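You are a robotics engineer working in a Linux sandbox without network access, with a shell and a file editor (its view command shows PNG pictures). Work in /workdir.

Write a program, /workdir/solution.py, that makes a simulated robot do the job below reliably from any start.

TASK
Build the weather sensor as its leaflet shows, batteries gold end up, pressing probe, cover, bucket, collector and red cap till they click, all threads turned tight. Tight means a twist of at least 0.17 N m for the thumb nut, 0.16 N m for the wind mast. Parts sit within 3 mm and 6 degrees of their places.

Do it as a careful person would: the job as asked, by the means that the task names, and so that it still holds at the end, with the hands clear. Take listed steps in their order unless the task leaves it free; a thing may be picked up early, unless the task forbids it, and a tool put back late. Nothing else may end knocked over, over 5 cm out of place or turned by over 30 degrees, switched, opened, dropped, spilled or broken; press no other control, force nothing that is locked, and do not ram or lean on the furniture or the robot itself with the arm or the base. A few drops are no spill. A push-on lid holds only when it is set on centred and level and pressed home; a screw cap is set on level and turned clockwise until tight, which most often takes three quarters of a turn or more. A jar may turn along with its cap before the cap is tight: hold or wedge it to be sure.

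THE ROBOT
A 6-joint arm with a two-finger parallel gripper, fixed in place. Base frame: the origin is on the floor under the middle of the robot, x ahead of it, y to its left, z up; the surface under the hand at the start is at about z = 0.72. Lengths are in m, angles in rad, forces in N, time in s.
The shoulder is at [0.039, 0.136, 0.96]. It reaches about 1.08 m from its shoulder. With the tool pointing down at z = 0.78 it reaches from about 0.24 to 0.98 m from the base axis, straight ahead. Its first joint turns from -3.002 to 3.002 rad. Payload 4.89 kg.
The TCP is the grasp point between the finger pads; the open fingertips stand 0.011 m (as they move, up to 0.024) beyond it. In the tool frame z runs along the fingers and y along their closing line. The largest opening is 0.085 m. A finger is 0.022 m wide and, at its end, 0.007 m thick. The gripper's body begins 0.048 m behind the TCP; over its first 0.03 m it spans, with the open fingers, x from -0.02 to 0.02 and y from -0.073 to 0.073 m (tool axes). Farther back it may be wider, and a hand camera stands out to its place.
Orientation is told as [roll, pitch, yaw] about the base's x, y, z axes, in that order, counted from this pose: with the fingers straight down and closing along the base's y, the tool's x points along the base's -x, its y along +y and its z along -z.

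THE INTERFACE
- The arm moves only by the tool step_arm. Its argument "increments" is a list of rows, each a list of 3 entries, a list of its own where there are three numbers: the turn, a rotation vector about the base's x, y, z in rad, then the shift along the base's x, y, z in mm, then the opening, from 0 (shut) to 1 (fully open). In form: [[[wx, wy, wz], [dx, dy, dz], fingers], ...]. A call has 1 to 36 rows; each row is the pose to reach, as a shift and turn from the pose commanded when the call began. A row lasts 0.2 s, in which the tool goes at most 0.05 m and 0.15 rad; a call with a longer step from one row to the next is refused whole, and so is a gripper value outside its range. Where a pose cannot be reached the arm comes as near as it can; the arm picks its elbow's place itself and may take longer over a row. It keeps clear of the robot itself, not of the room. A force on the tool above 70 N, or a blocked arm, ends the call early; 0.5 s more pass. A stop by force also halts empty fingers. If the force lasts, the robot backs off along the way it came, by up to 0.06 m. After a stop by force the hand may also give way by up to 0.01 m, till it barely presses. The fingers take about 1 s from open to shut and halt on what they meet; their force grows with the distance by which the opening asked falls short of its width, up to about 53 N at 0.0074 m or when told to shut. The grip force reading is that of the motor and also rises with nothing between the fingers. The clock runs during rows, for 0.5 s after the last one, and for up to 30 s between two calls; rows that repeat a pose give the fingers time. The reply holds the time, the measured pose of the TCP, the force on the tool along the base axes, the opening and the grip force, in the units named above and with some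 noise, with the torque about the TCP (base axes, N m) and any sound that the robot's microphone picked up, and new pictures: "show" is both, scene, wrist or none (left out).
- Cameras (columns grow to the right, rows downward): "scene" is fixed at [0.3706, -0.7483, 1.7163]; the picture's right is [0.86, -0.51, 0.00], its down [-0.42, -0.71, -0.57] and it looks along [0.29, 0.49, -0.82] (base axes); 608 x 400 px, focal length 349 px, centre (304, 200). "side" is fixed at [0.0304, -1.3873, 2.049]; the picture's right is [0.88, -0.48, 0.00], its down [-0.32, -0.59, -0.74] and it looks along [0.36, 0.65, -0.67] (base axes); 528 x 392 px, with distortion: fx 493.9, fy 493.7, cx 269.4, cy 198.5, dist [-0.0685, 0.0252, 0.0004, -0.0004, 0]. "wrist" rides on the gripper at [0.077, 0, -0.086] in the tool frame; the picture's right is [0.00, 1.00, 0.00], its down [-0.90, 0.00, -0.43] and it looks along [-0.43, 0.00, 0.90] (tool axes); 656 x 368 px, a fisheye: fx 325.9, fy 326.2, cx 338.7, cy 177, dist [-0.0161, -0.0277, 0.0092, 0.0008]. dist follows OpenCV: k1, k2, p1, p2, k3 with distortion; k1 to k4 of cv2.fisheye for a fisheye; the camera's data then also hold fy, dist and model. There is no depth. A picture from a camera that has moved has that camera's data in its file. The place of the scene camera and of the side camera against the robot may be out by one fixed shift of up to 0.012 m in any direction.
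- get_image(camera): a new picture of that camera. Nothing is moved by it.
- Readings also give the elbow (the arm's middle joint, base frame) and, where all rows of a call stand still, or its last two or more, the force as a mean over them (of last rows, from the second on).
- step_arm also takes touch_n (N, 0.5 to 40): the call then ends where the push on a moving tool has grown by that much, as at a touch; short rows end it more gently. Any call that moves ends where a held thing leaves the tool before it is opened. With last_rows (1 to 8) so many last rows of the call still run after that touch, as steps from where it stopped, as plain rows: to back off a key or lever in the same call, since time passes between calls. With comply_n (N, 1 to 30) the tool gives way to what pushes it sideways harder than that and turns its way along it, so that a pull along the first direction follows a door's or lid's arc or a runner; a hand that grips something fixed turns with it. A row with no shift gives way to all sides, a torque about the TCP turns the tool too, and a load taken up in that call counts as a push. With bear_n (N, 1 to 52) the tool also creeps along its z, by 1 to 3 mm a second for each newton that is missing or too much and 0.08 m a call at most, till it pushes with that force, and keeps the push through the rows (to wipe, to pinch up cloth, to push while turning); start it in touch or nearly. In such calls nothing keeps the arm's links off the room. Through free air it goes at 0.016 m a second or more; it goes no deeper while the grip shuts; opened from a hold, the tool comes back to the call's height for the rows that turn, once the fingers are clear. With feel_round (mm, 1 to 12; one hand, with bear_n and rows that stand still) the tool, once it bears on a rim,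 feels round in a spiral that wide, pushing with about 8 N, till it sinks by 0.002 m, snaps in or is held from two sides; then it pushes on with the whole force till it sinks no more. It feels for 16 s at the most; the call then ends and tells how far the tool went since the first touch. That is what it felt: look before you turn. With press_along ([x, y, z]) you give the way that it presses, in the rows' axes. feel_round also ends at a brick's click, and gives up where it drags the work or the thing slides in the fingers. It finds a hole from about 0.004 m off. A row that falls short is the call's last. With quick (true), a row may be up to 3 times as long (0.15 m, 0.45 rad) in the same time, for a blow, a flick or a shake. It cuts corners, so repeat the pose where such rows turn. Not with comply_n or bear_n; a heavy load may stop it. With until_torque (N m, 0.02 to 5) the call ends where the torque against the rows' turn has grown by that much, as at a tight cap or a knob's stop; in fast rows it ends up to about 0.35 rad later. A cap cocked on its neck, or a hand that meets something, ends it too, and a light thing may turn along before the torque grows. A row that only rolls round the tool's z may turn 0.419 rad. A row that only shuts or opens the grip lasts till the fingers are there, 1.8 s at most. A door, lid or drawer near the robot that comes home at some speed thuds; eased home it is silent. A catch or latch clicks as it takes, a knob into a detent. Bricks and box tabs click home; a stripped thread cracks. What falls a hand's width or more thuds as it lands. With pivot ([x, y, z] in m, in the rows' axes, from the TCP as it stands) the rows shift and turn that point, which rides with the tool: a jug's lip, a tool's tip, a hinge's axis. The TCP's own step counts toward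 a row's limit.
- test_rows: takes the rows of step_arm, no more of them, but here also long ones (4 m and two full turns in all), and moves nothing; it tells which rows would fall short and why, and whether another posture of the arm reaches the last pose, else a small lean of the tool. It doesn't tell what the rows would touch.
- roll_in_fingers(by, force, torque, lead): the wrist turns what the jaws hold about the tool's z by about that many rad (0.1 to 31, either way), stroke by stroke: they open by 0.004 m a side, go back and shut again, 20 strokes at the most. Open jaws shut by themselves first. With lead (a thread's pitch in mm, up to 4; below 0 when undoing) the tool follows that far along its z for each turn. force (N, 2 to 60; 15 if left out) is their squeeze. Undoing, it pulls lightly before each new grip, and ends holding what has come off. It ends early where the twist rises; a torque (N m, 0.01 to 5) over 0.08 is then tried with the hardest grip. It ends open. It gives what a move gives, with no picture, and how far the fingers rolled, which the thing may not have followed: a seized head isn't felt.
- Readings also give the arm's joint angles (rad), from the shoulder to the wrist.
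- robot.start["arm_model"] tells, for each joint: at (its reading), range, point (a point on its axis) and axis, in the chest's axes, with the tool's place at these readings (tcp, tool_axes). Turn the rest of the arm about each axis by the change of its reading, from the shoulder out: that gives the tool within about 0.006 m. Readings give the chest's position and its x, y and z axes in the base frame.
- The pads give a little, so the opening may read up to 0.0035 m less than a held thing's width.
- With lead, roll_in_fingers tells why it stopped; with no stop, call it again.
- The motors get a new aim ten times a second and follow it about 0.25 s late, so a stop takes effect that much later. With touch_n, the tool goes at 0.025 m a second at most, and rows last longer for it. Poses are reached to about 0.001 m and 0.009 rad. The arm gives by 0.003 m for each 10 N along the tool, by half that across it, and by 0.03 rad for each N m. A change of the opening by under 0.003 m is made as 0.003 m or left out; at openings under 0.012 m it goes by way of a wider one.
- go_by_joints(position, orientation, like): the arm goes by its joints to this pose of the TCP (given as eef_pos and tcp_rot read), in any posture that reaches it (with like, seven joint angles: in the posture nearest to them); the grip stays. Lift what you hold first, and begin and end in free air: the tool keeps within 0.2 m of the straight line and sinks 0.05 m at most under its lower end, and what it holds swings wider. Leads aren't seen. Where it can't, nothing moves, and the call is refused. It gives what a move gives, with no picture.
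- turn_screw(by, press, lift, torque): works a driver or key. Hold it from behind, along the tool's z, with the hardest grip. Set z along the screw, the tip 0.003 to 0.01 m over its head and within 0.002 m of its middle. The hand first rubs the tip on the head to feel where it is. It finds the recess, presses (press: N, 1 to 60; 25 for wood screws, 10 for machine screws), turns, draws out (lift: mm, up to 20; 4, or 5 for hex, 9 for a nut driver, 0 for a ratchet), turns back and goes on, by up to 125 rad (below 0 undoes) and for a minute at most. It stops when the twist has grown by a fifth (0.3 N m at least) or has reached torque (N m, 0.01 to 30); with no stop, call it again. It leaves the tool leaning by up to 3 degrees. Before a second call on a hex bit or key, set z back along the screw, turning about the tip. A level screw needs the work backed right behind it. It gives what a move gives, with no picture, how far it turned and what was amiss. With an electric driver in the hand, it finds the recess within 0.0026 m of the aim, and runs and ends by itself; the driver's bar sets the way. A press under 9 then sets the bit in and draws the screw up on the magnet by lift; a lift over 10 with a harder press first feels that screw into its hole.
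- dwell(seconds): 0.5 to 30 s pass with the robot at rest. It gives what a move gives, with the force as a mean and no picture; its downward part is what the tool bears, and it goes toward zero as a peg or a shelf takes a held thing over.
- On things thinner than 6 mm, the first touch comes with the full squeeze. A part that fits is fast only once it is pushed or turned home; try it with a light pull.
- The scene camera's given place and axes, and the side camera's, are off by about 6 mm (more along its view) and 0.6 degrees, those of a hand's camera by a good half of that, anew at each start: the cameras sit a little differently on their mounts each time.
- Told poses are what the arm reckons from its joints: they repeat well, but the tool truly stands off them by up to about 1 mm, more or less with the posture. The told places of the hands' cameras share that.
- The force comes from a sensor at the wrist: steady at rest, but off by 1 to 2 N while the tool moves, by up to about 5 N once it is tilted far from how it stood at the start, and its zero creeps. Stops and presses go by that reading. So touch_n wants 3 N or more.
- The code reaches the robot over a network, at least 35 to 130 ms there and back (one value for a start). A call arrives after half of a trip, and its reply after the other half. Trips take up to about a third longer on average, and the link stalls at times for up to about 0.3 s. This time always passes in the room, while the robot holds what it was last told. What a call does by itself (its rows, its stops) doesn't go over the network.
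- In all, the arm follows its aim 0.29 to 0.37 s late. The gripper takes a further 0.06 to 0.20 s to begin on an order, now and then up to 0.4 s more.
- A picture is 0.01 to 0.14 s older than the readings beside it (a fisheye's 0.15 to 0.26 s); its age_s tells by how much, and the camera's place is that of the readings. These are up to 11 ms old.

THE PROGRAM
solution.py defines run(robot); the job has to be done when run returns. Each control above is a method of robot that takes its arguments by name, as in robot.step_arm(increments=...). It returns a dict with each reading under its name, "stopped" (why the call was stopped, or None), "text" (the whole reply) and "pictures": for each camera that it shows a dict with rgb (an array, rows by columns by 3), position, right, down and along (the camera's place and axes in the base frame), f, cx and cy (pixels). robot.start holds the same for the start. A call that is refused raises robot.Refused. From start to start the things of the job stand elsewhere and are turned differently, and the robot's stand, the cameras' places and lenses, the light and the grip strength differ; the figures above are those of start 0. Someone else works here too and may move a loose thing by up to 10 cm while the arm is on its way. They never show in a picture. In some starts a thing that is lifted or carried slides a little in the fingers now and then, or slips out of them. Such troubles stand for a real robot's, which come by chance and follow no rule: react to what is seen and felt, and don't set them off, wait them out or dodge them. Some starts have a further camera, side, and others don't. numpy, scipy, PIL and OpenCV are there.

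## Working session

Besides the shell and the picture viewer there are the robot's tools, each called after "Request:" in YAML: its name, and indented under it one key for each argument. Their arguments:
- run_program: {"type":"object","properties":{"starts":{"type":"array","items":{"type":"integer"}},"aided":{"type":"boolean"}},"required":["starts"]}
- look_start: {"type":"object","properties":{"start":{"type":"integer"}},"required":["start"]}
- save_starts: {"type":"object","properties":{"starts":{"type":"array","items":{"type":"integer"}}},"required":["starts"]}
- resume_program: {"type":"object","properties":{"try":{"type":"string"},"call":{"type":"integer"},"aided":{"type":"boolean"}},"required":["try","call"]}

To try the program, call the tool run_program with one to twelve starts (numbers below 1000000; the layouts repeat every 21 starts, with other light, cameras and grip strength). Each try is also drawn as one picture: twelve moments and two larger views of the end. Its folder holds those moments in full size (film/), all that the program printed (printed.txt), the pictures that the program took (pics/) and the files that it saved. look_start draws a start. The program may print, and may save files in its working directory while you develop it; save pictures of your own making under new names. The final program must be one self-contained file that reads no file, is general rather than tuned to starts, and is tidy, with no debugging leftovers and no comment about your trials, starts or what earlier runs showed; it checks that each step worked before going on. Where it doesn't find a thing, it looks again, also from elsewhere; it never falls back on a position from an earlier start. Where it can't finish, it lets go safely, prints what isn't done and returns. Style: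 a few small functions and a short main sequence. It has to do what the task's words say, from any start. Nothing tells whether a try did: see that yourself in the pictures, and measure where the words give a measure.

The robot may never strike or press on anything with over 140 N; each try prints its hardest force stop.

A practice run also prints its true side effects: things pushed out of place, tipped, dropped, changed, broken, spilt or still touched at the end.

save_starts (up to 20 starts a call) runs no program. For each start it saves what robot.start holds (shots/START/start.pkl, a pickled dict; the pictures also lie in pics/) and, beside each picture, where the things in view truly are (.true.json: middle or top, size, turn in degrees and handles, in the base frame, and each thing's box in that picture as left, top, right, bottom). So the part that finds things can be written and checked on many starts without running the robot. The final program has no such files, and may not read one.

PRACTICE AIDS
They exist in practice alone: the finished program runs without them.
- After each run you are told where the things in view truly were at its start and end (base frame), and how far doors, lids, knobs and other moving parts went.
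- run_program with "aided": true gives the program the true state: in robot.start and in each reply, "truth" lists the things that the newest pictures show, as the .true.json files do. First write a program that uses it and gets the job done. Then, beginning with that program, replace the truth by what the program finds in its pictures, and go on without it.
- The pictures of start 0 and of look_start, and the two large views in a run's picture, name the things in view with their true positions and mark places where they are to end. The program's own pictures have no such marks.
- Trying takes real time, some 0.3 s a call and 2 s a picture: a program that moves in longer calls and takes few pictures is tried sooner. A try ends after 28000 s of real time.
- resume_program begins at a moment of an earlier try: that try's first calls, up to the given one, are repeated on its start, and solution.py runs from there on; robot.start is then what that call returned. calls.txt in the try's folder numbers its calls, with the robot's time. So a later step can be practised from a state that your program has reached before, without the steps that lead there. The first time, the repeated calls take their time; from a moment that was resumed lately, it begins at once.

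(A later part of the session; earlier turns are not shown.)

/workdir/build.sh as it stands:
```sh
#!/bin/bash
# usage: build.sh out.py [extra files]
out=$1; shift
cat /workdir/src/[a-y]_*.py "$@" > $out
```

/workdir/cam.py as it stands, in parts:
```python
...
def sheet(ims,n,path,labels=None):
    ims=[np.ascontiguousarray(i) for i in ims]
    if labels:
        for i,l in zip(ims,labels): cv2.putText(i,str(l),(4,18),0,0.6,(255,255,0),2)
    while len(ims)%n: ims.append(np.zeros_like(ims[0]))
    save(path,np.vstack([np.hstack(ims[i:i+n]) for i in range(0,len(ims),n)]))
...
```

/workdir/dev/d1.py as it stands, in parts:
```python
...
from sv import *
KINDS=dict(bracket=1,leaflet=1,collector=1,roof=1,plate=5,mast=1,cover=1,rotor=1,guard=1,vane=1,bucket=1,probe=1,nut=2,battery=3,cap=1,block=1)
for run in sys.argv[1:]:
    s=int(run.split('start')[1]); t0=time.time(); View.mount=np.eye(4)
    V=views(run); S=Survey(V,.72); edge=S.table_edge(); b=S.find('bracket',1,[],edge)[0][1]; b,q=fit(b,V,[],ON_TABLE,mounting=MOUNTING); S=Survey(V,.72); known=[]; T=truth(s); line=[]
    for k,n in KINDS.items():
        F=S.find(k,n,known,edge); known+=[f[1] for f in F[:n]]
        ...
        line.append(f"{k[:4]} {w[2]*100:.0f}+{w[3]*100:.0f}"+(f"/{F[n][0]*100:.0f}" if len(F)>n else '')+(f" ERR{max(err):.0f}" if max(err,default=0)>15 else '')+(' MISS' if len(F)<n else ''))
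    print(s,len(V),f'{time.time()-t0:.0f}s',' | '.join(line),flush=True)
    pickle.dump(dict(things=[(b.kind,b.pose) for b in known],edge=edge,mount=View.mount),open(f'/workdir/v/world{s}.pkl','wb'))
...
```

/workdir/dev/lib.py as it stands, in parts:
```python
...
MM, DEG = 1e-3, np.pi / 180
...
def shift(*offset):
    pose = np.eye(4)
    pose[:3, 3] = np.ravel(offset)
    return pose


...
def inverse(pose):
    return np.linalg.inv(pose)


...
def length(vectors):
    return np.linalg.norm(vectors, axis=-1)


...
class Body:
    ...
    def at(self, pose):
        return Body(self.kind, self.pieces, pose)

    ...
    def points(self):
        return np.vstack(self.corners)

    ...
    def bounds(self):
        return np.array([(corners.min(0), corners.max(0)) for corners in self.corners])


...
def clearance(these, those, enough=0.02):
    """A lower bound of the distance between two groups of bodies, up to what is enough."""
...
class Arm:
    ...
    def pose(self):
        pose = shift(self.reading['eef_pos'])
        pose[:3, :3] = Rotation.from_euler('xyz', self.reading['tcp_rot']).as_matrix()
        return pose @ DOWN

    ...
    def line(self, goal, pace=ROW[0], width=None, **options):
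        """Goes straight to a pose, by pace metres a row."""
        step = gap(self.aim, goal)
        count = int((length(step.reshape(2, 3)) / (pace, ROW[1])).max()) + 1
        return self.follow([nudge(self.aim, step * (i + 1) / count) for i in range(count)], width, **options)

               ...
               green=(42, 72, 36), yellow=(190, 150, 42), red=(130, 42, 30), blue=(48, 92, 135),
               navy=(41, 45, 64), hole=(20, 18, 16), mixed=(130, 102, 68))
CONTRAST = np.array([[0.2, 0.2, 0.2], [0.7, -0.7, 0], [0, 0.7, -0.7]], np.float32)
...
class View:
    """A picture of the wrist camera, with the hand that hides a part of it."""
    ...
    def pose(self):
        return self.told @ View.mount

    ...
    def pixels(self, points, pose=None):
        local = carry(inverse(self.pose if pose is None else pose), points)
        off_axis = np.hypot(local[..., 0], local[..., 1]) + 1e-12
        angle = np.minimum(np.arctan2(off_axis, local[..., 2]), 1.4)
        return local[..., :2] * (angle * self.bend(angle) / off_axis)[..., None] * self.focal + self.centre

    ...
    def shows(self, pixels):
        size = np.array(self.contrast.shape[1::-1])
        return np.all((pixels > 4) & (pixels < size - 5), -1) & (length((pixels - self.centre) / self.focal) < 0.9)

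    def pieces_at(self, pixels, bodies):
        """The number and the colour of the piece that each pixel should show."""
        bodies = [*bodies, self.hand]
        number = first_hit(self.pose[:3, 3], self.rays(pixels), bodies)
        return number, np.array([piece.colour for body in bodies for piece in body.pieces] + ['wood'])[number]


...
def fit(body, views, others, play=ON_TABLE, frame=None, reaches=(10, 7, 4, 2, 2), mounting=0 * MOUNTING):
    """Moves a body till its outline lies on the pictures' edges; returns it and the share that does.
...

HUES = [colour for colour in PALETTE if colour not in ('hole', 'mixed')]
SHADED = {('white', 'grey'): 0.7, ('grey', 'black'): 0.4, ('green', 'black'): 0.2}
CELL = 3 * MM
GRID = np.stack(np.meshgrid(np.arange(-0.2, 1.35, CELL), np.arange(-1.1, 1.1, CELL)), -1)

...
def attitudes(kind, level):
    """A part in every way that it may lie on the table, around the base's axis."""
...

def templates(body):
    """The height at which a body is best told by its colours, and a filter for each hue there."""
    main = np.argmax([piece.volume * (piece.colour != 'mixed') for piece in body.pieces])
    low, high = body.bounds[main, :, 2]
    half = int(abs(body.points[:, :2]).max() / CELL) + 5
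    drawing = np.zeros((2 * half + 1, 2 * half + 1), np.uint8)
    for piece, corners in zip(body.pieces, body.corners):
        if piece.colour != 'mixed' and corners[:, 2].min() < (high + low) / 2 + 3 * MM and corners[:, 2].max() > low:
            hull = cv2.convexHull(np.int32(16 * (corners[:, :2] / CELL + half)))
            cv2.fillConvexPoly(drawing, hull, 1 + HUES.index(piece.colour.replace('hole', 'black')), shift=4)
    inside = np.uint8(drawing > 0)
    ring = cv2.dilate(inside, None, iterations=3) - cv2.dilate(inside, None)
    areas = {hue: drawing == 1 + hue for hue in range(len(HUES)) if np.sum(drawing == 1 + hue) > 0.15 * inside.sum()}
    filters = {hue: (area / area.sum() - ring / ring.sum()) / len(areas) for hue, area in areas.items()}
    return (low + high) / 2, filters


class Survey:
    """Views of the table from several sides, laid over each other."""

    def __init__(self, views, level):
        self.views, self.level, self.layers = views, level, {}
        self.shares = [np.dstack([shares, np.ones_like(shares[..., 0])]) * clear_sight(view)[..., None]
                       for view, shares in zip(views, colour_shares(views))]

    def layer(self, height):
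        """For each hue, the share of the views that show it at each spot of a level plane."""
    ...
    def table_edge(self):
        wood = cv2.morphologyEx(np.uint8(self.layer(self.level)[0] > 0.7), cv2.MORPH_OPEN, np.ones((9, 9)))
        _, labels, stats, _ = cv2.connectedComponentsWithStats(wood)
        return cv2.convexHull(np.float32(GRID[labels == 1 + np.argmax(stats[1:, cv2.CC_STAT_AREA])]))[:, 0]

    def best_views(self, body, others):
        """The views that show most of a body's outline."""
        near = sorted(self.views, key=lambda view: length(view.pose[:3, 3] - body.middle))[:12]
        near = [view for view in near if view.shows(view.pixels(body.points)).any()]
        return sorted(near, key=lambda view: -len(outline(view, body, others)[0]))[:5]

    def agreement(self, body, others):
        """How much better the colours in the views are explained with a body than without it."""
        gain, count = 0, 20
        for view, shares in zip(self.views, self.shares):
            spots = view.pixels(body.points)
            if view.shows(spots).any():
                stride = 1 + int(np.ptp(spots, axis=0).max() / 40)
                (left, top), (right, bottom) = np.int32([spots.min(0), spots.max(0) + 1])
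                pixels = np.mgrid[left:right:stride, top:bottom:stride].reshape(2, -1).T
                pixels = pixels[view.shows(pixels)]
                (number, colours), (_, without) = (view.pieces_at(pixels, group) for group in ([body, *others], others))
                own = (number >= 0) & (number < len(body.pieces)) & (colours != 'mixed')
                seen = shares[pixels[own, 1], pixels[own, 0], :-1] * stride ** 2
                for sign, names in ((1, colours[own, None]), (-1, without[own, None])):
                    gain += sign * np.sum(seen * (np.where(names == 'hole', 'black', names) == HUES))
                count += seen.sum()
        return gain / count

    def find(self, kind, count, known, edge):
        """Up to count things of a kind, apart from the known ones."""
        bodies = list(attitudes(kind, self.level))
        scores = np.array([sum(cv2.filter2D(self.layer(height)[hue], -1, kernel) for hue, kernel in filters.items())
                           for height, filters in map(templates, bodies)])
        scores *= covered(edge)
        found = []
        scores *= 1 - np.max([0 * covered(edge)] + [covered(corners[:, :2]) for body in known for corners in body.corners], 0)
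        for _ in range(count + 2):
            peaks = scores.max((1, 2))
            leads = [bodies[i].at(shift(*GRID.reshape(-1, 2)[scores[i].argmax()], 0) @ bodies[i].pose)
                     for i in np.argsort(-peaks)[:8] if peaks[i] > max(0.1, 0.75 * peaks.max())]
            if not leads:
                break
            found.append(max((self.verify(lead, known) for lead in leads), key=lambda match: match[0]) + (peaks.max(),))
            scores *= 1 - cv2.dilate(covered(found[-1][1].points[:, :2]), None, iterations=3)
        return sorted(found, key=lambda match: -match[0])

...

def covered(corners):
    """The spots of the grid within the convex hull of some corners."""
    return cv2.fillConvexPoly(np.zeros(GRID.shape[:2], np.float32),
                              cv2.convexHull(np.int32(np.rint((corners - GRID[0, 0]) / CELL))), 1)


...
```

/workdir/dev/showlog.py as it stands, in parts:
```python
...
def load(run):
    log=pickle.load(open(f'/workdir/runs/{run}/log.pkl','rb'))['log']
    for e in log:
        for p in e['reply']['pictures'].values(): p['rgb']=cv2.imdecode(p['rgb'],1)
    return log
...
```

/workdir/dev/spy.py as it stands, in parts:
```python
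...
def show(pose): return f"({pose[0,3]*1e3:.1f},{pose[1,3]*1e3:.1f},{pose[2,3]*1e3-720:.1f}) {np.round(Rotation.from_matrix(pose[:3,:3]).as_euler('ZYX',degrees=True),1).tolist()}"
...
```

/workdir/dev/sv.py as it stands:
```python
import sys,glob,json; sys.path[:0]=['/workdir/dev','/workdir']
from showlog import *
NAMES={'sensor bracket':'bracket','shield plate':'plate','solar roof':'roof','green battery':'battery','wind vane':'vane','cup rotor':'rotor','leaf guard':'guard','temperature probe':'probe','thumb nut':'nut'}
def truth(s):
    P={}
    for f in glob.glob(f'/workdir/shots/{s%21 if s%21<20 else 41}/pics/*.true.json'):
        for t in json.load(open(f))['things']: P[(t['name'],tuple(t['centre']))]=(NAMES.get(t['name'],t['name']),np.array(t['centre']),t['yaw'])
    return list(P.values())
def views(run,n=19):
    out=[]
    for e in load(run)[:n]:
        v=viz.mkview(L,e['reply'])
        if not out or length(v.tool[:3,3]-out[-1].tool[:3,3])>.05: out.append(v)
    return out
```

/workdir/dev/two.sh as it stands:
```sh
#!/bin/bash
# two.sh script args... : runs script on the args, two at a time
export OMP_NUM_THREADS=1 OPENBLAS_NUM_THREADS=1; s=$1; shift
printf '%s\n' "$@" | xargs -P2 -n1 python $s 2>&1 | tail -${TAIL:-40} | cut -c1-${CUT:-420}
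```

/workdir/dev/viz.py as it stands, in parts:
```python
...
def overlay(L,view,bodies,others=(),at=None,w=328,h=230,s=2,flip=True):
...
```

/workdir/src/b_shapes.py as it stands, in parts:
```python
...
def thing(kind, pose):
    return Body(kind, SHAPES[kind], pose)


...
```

```bash
cd /workdir && cat > /tmp/t.py <<'E'
import sys; sys.path.insert(0,'/workdir/dev')
from sv import *
s=5; W=pickle.load(open(f'v/world{s}.pkl','rb')); View.mount=W['mount']; V=views(f'014_start{s}'); S=Survey(V,.72)
ims=[]
for k,i in (('collector',0),('cover',20),('block',9)):
    b=list(attitudes(k,.72))[i]; h,F=templates(b); sc=sum(cv2.filter2D(S.layer(h)[hue],-1,ker) for hue,ker in F.items())*covered(W['edge'])
    print(k,h,list(F),sc.max(),GRID.reshape(-1,2)[sc.argmax()])
    for im in (S.layer(h)[list(F)[0]],sc*1.5): ims.append(np.uint8(np.clip(im*255,0,255))[50:400,60:400])
cv2.imwrite('v/a.png',np.vstack([np.hstack(ims[::2]),np.hstack(ims[1::2])]))
E
python /tmp/t.py
```

```text
collector 0.76265 [1] 0.4898292 [ 0.208 -0.794]
cover 0.736799999999998 [2] 0.54883105 [ 0.199 -0.812]
block 0.7380249999999999 [3] 0.3343077 [ 0.226 -0.518]
```

View /workdir/v/a.png

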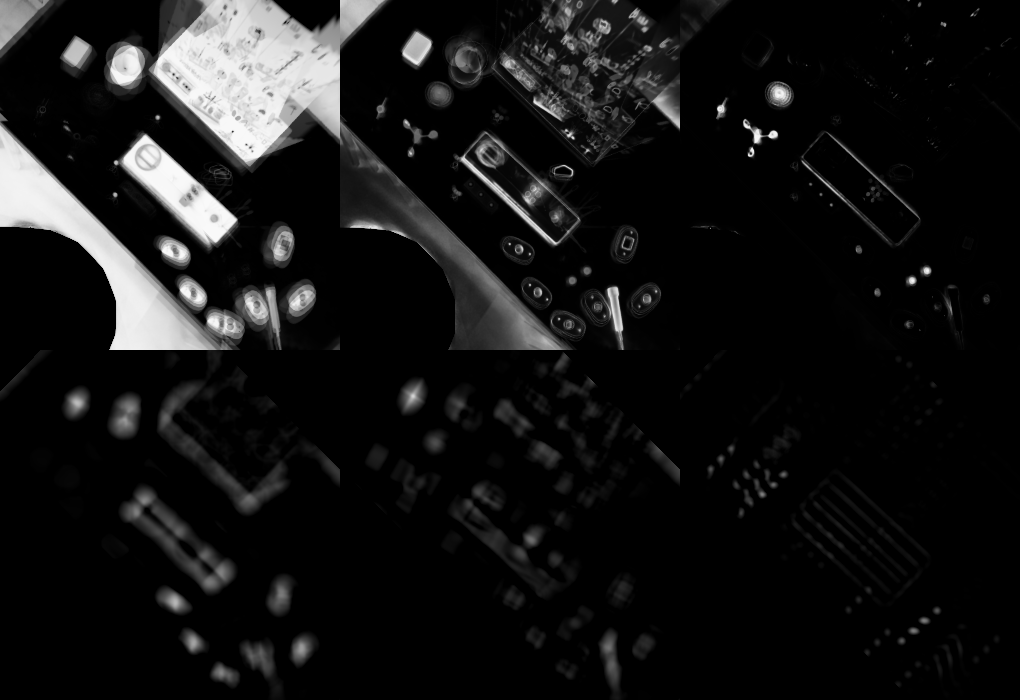

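```bash
cd /workdir && python - <<'E'
p='src/e_find.py'; s=open(p).read()
a=s.index("def templates(body):"); b=s.index("class Survey")
s=s[:a]+'''def templates(body):
    """The height at which a body is best told by its colours, and a filter for each patch of one hue."""
    main = np.argmax([piece.volume * (piece.colour != 'mixed') for piece in body.pieces])
    low, high = body.bounds[main, :, 2]
    half = int(abs(body.points[:, :2]).max() / CELL) + 5
    drawing = np.zeros((2 * half + 1, 2 * half + 1), np.uint8)
    for piece, corners in zip(body.pieces, body.corners):
        if piece.colour != 'mixed' and corners[:, 2].min() < (high + low) / 2 + 8 * MM and corners[:, 2].max() > low:
            hull = cv2.convexHull(np.int32(16 * (corners[:, :2] / CELL + half)))
            cv2.fillConvexPoly(drawing, hull, 1 + HUES.index(piece.colour.replace('hole', 'black')), shift=4)
    inside = np.uint8(drawing > 0)
    ring = cv2.dilate(inside, None, iterations=3) - cv2.dilate(inside, None)
    filters = []
    for hue in range(len(HUES)):
        count, labels = cv2.connectedComponents(np.uint8(drawing == 1 + hue))
        filters += [(hue, patch / patch.sum() - 0.6 * ring / ring.sum())
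                    for label in range(1, count) if (patch := labels == label).sum() > 0.19 * inside.sum()]
    return (low + high) / 2, filters


'''+s[b:]
a=s.index("    def find(self"); b=s.index("def covered")
s=s[:a]+'''    def matches(self, kind, count, known, edge):
        """The likeliest things of a kind besides the known ones, as (merit, body), the best first."""
        bodies = list(attitudes(kind, self.level))
        scores = np.array([np.min([cv2.filter2D(self.layer(height)[hue], -1, kernel) for hue, kernel in filters], 0)
                           for height, filters in map(templates, bodies)])
        scores *= covered([edge]) * (1 - covered([corners for body in known for corners in body.corners]))
        found = []
        for _ in range(count + 2):
            peaks = scores.max((1, 2))
            leads = [bodies[i].at(shift(*GRID.reshape(-1, 2)[scores[i].argmax()], 0) @ bodies[i].pose)
                     for i in np.argsort(-peaks)[:8] if peaks[i] > max(0.05, 0.75 * peaks.max())]
            if leads:
                found.append(max((self.verify(lead, known) for lead in leads), key=lambda match: match[0]))
                known = known + [found[-1][1]] * int(found[-1][0] > SURE)
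                scores *= 1 - cv2.dilate(covered([found[-1][1].points]), None, iterations=3)
        return sorted(found, key=lambda match: -match[0])

    def verify(self, body, known):
        others = [other for other in known if clearance([body], [other], 0.15) < 0.15]
        body, share = fit(body, self.best_views(body, others), others, reaches=(7, 4, 2))
        overlaps = any(clearance([body], [other]) < -5 * MM for other in others)
        return share + self.agreement(body, others) - overlaps, body


def covered(groups):
    """The spots of the grid that lie under the convex hull of any group of corners."""
    mask = np.zeros(GRID.shape[:2], np.float32)
    for corners in groups:
        cv2.fillConvexPoly(mask, cv2.convexHull(np.int32(np.rint((corners[:, :2] - GRID[0, 0]) / CELL))), 1)
    return mask
'''
s=s.replace("CELL = 3 * MM\n","SURE, LIKELY = 0.8, 0.3\nCELL = 3 * MM\n")
open(p,'w').write(s)
p='dev/d1.py'; s=open(p).read()
a=s.index("    for k,n in KINDS"); b=s.index("    print(s,len(V)")
s=s[:a]+"""    for need in (SURE,-9):
      for k,n in KINDS.items():
        n-=sum(b.kind==k for b in known)
        if not n: continue
        F=S.matches(k,n,known,edge); G=[f for f in F[:n] if f[0]>need]; known+=[f[1] for f in G]
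        err=[min([length(c[:2]-(f[1].middle if k=='probe' else f[1].pose[:3,3])[:2])*1e3 for kk,c,y in T if kk==k],default=0) for f in G]
        if G or need<0: line.append(f"{k[:4].upper() if need<0 else k[:4]} {G[-1][0]*100 if G else 0:.0f}"+(f"/{F[n][0]*100:.0f}" if len(F)>n and F[n][0]>.1 else '')+(f" ERR{max(err):.0f}" if max(err,default=0)>15 else '')+(' MISS' if len(G)<n and need<0 else ''))
"""+s[b:]
s=s.replace("S.find('bracket'","S.matches('bracket'").replace("leaflet=1,collector=1,roof=1,plate=5,mast=1,cover=1","leaflet=1,roof=1,plate=5,collector=1,mast=1,cover=1").replace("' | '","', '")
open(p,'w').write(s)
E
./build.sh dev/lib.py; dev/two.sh dev/d1.py 014_start{2,5,4,7,10,11}
```

```text
5 18 64s brac 160/62, leaf 164/66, roof 158, plat 140/75, coll 162, mast 128/75, cove 122/50, roto 117, guar 99, vane 109, buck 135, prob 160, nut 107, batt 82, cap 150, BATT 71, BLOC -95
2 18 65s brac 146/68, leaf 158, roof 147, plat 130/82, coll 165, mast 106/82, roto 98, guar 90, vane 101, buck 143, prob 150, nut 96, cap 144, COVE 71/71, BATT 59, BLOC -143
4 17 62s brac 168/66, leaf 163, roof 159, plat 139/66, coll 170, mast 123/71, cove 130, roto 118, guar 122, vane 109, buck 146, prob 155 ERR22, nut 108, cap 173, BATT 73, BLOC 16
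7 16 61s brac 162/106, leaf 155, roof 153, plat 130/71, coll 165/41, mast 136/70, cove 122, roto 110/32, guar 111, vane 109, buck 132, prob 150 ERR23, nut 110, cap 157, BATT 67, BLOC 43/23
10 18 62s brac 162/70, leaf 169, roof 144, plat 124/75, coll 165, mast 126/70, cove 114, roto 116, guar 95, vane 112, buck 135, prob 158, nut 100, cap 137, BATT 60, BLOC -112
11 18 62s brac 169/58, leaf 165, roof 145, plat 132/74, coll 162, mast 134/69, cove 132, roto 108, guar 93, vane 107, buck 148, prob 142, nut 110, cap 147, BATT 56, BLOC 5
```

```bash
cd /workdir && cat > /tmp/t.py <<'E'
import sys; sys.path.insert(0,'/workdir/dev')
from sv import *
ims=[];lab=[]
for s,k in ((2,'cover'),(7,'cover'),(4,'probe'),(2,'block'),(10,'block')):
    W=pickle.load(open(f'v/world{s}.pkl','rb')); View.mount=W['mount']; V=views(f'014_start{s}'); T=[thing(*t) for t in W['things']]
    b=[t for t in T if t.kind==k][0]
    if k=='block': b=b.at(T[0].pose@shift(.074,-.11,0))
    vs=sorted([v for v in V if v.shows(v.pixels(b.middle)) and v.pieces_at(v.pixels(b.middle)[None],[])[0][0]<0],key=lambda v:length(v.pose[:3,3]-b.middle))[:6]
    for v in (vs*6)[:6]: ims.append(viz.overlay(L,v,[b] if k!='block' else [],at=b.middle,w=100,h=70,s=2.4)); lab.append(f'{s}{k}')
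K.sheet(ims,6,'/workdir/v/a.png',lab)
E
python /tmp/t.py
```

```text
(no output)
```

View /workdir/v/a.png

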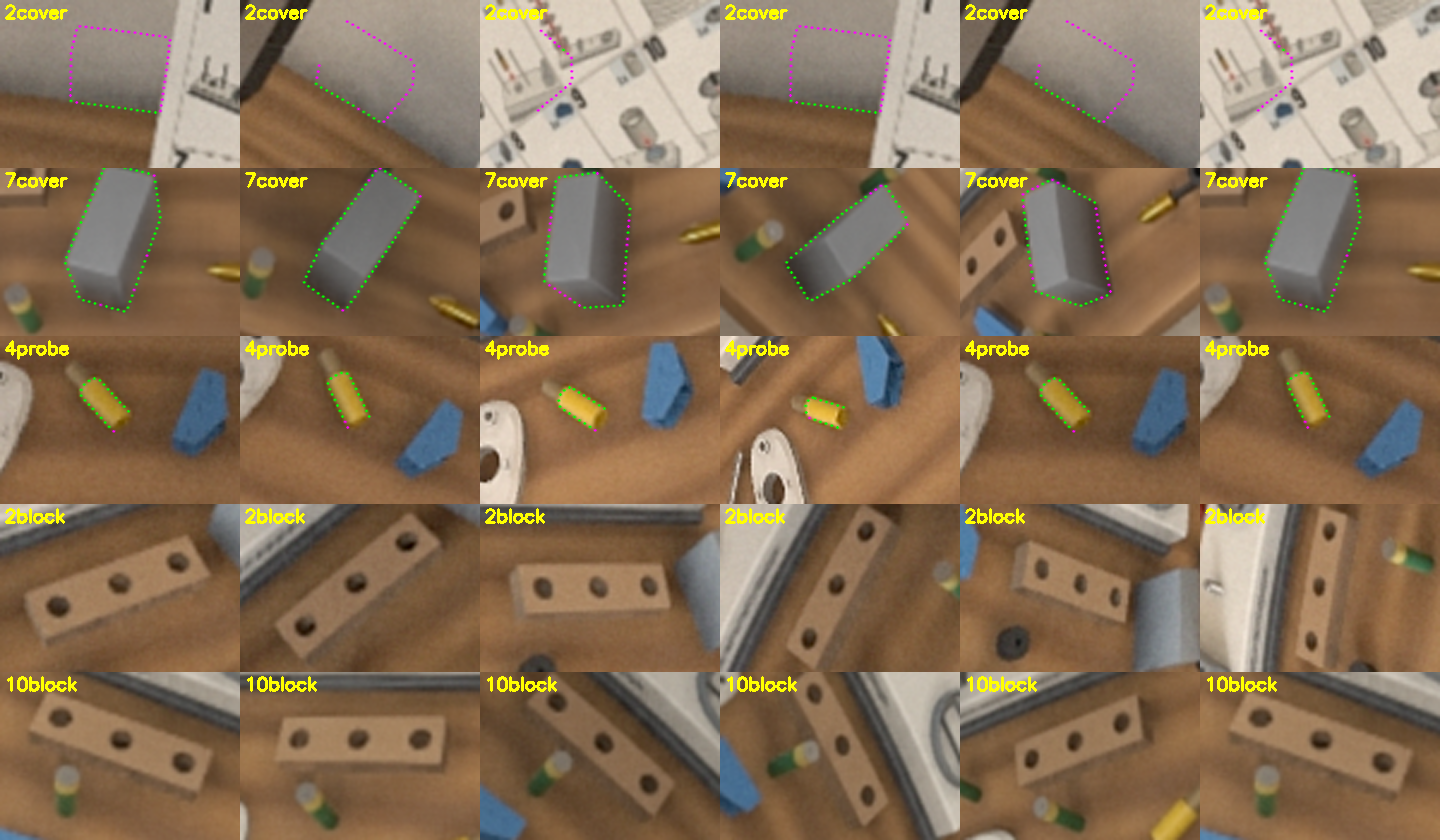

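```bash
cd /workdir && python - <<'E'
p='src/d_camera.py'; s=open(p).read()
s=s.replace("navy=(41, 45, 64), hole=(20, 18, 16), mixed=(130, 102, 68))","navy=(41, 45, 64), hole=(20, 18, 16), mixed=(140, 114, 84), shade=(58, 42, 28))")
open(p,'w').write(s)
p='src/e_find.py'; s=open(p).read()
s=s.replace("if colour not in ('hole', 'mixed')]","if colour != 'hole']")
s=s.replace("SHADED = {('white', 'grey'): 0.7, ('grey', 'black'): 0.4, ('green', 'black'): 0.2}","""SHADED = {('white', 'grey'): 0.7, ('grey', 'black'): 0.4, ('green', 'black'): 0.2, ('black', 'shade'): 0.7,
          ('mixed', 'grey'): 1.0, ('mixed', 'white'): 0.5, ('wood', 'shade'): 0.4, ('wood', 'mixed'): 0.3}""")
s=s.replace(" & (colours != 'mixed')\n","\n").replace("[0] > 0.7)","[0] > 0.6)")
s=s.replace("""        scores *= covered([edge]) * (1 - covered([corners for body in known for corners in body.corners]))
""","""        scores *= cv2.erode(covered([edge]), None, iterations=5)
        scores *= 1 - covered([corners for body in known for corners in body.corners])
""")
s=s.replace("count += seen.sum()","count += own.sum() * stride ** 2")
open(p,'w').write(s)
p='dev/d1.py'; s=open(p).read()
s=s.replace("    print(s,len(V)","    g=(inverse(known[0].pose)@known[-1].pose); line.append(f'{known[-1].kind} at {(g[:2,3]*1e3).round()} {np.arctan2(g[1,0],g[0,0])/DEG:.0f}')\n    print(s,len(V)")
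open(p,'w').write(s)
E
./build.sh dev/lib.py; dev/two.sh dev/d1.py 014_start{2,5,4,7,10,11,0,1,3,6,8,9}
```

```text
5 18 64s brac 164/64, leaf 159/64, roof 156, plat 144/87, coll 162, mast 144/28, cove 140/20, roto 132, guar 115, vane 116, buck 140, prob 121, nut 123, cap 148, BATT 72, BLOC -106, block at [115. -66.] -171
2 18 67s brac 148/67, leaf 155, roof 148, plat 133/85, coll 161/12, mast 116, roto 112, guar 108, vane 112, buck 147, prob 113, nut 112, cap 143, COVE 65/65, BATT 60, BLOC -130, block at [115.  61.] 178
4 17 60s brac 172/67, leaf 160, roof 161, plat 139/74, coll 170, mast 139/11, cove 145, roto 134, guar 136, vane 116, buck 152, prob 129, nut 126, batt 84, cap 173, bloc 84, BATT 73, battery at [ 474. -138.] 93
7 16 62s brac 168/60, leaf 147, roof 153, plat 128/78, coll 159, mast 146/21, cove 132, roto 124, guar 126, vane 119, buck 135, prob 100 ERR23, nut 131, cap 156, BATT 66, BLOC 79, block at [  67. -114.] 179
10 18 62s brac 165/66, leaf 166, roof 146, plat 120/89, coll 167, mast 139/23, cove 131, roto 131, guar 119, vane 125, buck 143, prob 120, nut 121, cap 138, BATT 61, BLOC -125, block at [-9. 59.] 179
11 18 62s brac 174/57, leaf 157, roof 142, plat 133/78, coll 158, mast 147/14, cove 150, roto 123, guar 114, vane 117, buck 154, prob 104, nut 128, cap 148, BATT 55, BLOC 78, block at [-56. 151.] -1
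0 11 52s brac 165/65, leaf 162, roof 159/65, plat 86 ERR437, mast 151/27, cove 122, roto 111, guar 104, vane 90, buck 137, prob 92, nut 137, cap 155, PLAT 0 ERR627, COLL -70, NUT -82 ERR484, BATT -136 ERR166, BLOC 66, block at [  75. -111.] -180
1 11 49s brac 170/60, leaf 160, roof 151, plat 141/81, coll 167, mast 140/67, cove 88, roto 125, guar 118, vane 120, buck 144, prob 125, nut 132, batt 81, bloc 89, BATT 68, CAP -50, cap at [522. -58.] 135
3 11 49s brac 161/68, leaf 166, roof 150, plat 126/83, coll 164, mast 139, roto 130/23, guar 100, buck 119, nut 138, batt 82/14, cap 127, COVE 39, VANE -22 ERR199, PROB -100 ERR15, BATT 14 ERR802, BLOC -5, block at [-692.  -45.] 83
6 11 50s brac 158/70, leaf 142, roof 144, plat 82/67 ERR517, mast 151, roto 135, guar 116, buck 152, nut 129, cap 151, COLL 0, COVE -109, VANE 0 MISS, PROB 0 MISS, BATT -139 ERR355, BLOC -120, block at [113.  58.] 180
8 11 45s brac 160/68, leaf 142, roof 170, plat 138/79, coll 162, mast 135, roto 128, guar 131, vane 128/12, buck 98, nut 127, COVE -9, PROB 80/40, BATT 68, CAP -60, BLOC -127, block at [55. 60.] -177
9 11 53s brac 163/62, leaf 164, roof 151, plat 85/32 ERR468, mast 140, roto 121, guar 115, prob 123, nut 138, cap 160/33, COLL -60, COVE 22, VANE -68 ERR529, BUCK 0 MISS, NUT -91 ERR421, BATT -49 ERR21, BLOC -112, block at [103.  58.] -180
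```

```bash
cd /workdir && python - <<'E'
p='src/e_find.py'; s=open(p).read()
a=s.index("        scores = np.array([np.min("); b=s.index("        found = []")
s=s[:a]+"""        free = 1 - cv2.dilate(covered([corners for body in known for corners in body.corners]), None, iterations=3)
        scores = np.array([np.min([cv2.filter2D(self.layer(height)[hue] * free, -1, kernel)
                                   for hue, kernel in filters], 0) for height, filters in map(templates, bodies)])
        scores *= cv2.erode(covered([edge]), None, iterations=5)
"""+s[b:]
open(p,'w').write(s)
E
./build.sh dev/lib.py; cat > /tmp/t.py <<'E'
import sys; sys.path.insert(0,'/workdir/dev')
from sv import *
ims=[];lab=[]
for s,k in ((2,'cover'),(7,'probe'),(10,'plate')):
    W=pickle.load(open(f'v/world{s}.pkl','rb')); View.mount=W['mount']; V=views(f'014_start{s}'); T=[thing(*t) for t in W['things']]; S=Survey(V,.72)
    ver=S.verify
    def vv(b,kn):
        m,n=ver(b,kn); print(s,k,viz.show(L,b.pose),'->',viz.show(L,n.pose),f'{m:.2f} agr {S.agreement(n,kn):.2f}'); return m,n
    if k!='plate': S.verify=vv
    F=S.matches(k,0 if k!='plate' else 5,[t for t in T if t.kind not in (k,'block') and (k!='plate' or t.kind in('bracket','leaflet','roof'))],W['edge'])
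    b=F[0][1] if k!='plate' else F[5][1]
    vs=sorted([v for v in V if v.shows(v.pixels(b.middle)) and v.pieces_at(v.pixels(b.middle)[None],[])[0][0]<0],key=lambda v:length(v.pose[:3,3]-b.middle))[:6]
    for v in (vs*6)[:6]: ims.append(viz.overlay(L,v,[b],at=b.middle,w=100,h=70,s=2.4)); lab.append(f'{s}{k}')
K.sheet(ims,6,'/workdir/v/a.png',lab)
E
python /tmp/t.py | cut -c1-140
```

```text
2 cover (1108.0,107.0,756.7) ypr [90. 90.  0.] -> (1140.5,106.3,756.7) ypr [90.27 90.    0.  ] 0.65 agr 0.30
2 cover (1108.0,165.0,756.7) ypr [-90.  90.   0.] -> (1140.3,162.9,756.7) ypr [-89.94  90.     0.  ] 0.56 agr 0.29
2 cover (1098.4,110.4,756.7) ypr [75. 90.  0.] -> (1101.0,109.9,756.7) ypr [76.2 90.   0. ] 0.11 agr 0.02
2 cover (1098.4,164.6,756.7) ypr [-75.  90.   0.] -> (1103.3,163.9,756.7) ypr [-68.46  90.     0.  ] 0.12 agr 0.05
2 cover (1111.6,110.4,756.7) ypr [105.  90.   0.] -> (1140.8,106.4,756.7) ypr [90.73 90.    0.  ] 0.64 agr 0.30
2 cover (1111.6,164.6,756.7) ypr [-105.   90.    0.] -> (1111.2,163.0,756.7) ypr [-105.29   90.      0.  ] 0.01 agr -0.00
2 cover (1092.0,160.2,756.7) ypr [-60.  90.   0.] -> (1096.0,154.6,756.7) ypr [-39.96  90.     0.  ] 0.11 agr 0.02
2 cover (489.1,-383.9,756.7) ypr [45. 90.  0.] -> (490.7,-384.0,756.7) ypr [31.63 90.    0.  ] 0.22 agr 0.10
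2 cover (1108.0,107.0,756.7) ypr [90. 90.  0.] -> (1140.5,106.3,756.7) ypr [90.27 90.    0.  ] 0.65 agr 0.30
2 cover (1108.0,165.0,756.7) ypr [-90.  90.   0.] -> (1140.3,162.9,756.7) ypr [-89.94  90.     0.  ] 0.56 agr 0.29
2 cover (1098.4,110.4,756.7) ypr [75. 90.  0.] -> (1101.0,109.9,756.7) ypr [76.2 90.   0. ] 0.11 agr 0.02
2 cover (1098.4,164.6,756.7) ypr [-75.  90.   0.] -> (1103.3,163.9,756.7) ypr [-68.46  90.     0.  ] 0.12 agr 0.05
2 cover (1111.6,110.4,756.7) ypr [105.  90.   0.] -> (1140.8,106.4,756.7) ypr [90.73 90.    0.  ] 0.64 agr 0.30
2 cover (1111.6,164.6,756.7) ypr [-105.   90.    0.] -> (1111.2,163.0,756.7) ypr [-105.29   90.      0.  ] 0.01 agr -0.00
2 cover (1092.0,160.2,756.7) ypr [-60.  90.   0.] -> (1096.0,154.6,756.7) ypr [-39.96  90.     0.  ] 0.11 agr 0.02
2 cover (489.1,-383.9,756.7) ypr [45. 90.  0.] -> (490.7,-384.0,756.7) ypr [31.63 90.    0.  ] 0.22 agr 0.10
7 probe (648.5,-139.7,727.9) ypr [-150.   90.    0.] -> (647.6,-139.6,727.9) ypr [-156.05   90.      0.  ] 0.95 agr 0.32
7 probe (616.4,-150.9,727.9) ypr [15. 90.  0.] -> (615.9,-153.7,727.9) ypr [24.35 90.    0.  ] 0.93 agr 0.38
7 probe (619.5,-155.3,727.9) ypr [30. 90.  0.] -> (615.9,-153.8,727.9) ypr [24.46 90.    0.  ] 0.94 agr 0.38
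7 probe (648.6,-141.1,727.9) ypr [-165.   90.    0.] -> (647.5,-139.6,727.9) ypr [-156.1   90.     0. ] 0.96 agr 0.33
7 probe (622.0,-149.0,720.0) ypr [0. 0. 0.] -> (626.8,-148.7,720.0) ypr [1.02 0.   0.  ] 0.37 agr 0.15
7 probe (621.4,-158.6,727.9) ypr [45. 90.  0.] -> (615.9,-153.5,727.9) ypr [22.42 90.    0.  ] 0.97 agr 0.38
7 probe (643.6,-136.4,727.9) ypr [-135.   90.    0.] -> (647.7,-139.8,727.9) ypr [-156.42   90.      0.  ] 1.00 agr 0.33
7 probe (615.4,-146.0,727.9) ypr [ 0. 90.  0.] -> (615.8,-153.5,727.9) ypr [23.37 90.    0.  ] 0.93 agr 0.38
7 probe (624.7,-140.5,727.9) ypr [-60.  90.   0.] -> (623.9,-142.7,727.9) ypr [-59.63  90.     0.  ] -1.53 agr -0.55
7 probe (631.4,-147.9,727.9) ypr [15. 90.  0.] -> (633.0,-147.0,727.9) ypr [17.41 90.    0.  ] -1.24 agr -0.47
7 probe (630.4,-146.0,727.9) ypr [ 0. 90.  0.] -> (633.3,-146.2,727.9) ypr [15.83 90.    0.  ] -1.19 agr -0.48
7 probe (627.4,-142.4,727.9) ypr [-45.  90.   0.] -> (627.8,-142.2,727.9) ypr [-46.97  90.     0.  ] -1.52 agr -0.56
7 probe (634.0,-139.4,727.9) ypr [-90.  90.   0.] -> (630.4,-140.4,727.9) ypr [-91.15  90.     0.  ] -1.46 agr -0.51
7 probe (628.0,-155.6,727.9) ypr [90. 90.  0.] -> (627.4,-152.8,727.9) ypr [88.85 90.    0.  ] -1.59 agr -0.63
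7 probe (631.4,-141.1,727.9) ypr [-15.  90.   0.] -> (631.3,-144.0,727.9) ypr [-16.16  90.     0.  ] -1.46 agr -0.56
7 probe (632.1,-137.4,727.9) ypr [-75.  90.   0.] -> (639.4,-135.9,727.9) ypr [-71.99  90.     0.  ] -1.45 agr -0.54/workdir/dev/lib.py:670: UserWarning: Gimbal lock detected. Setting third angle to zero since it is not possible to uniquely determine all angles.
  found.append(max((self.verify(lead, known) for lead in leads), key=lambda match: match[0]))
```

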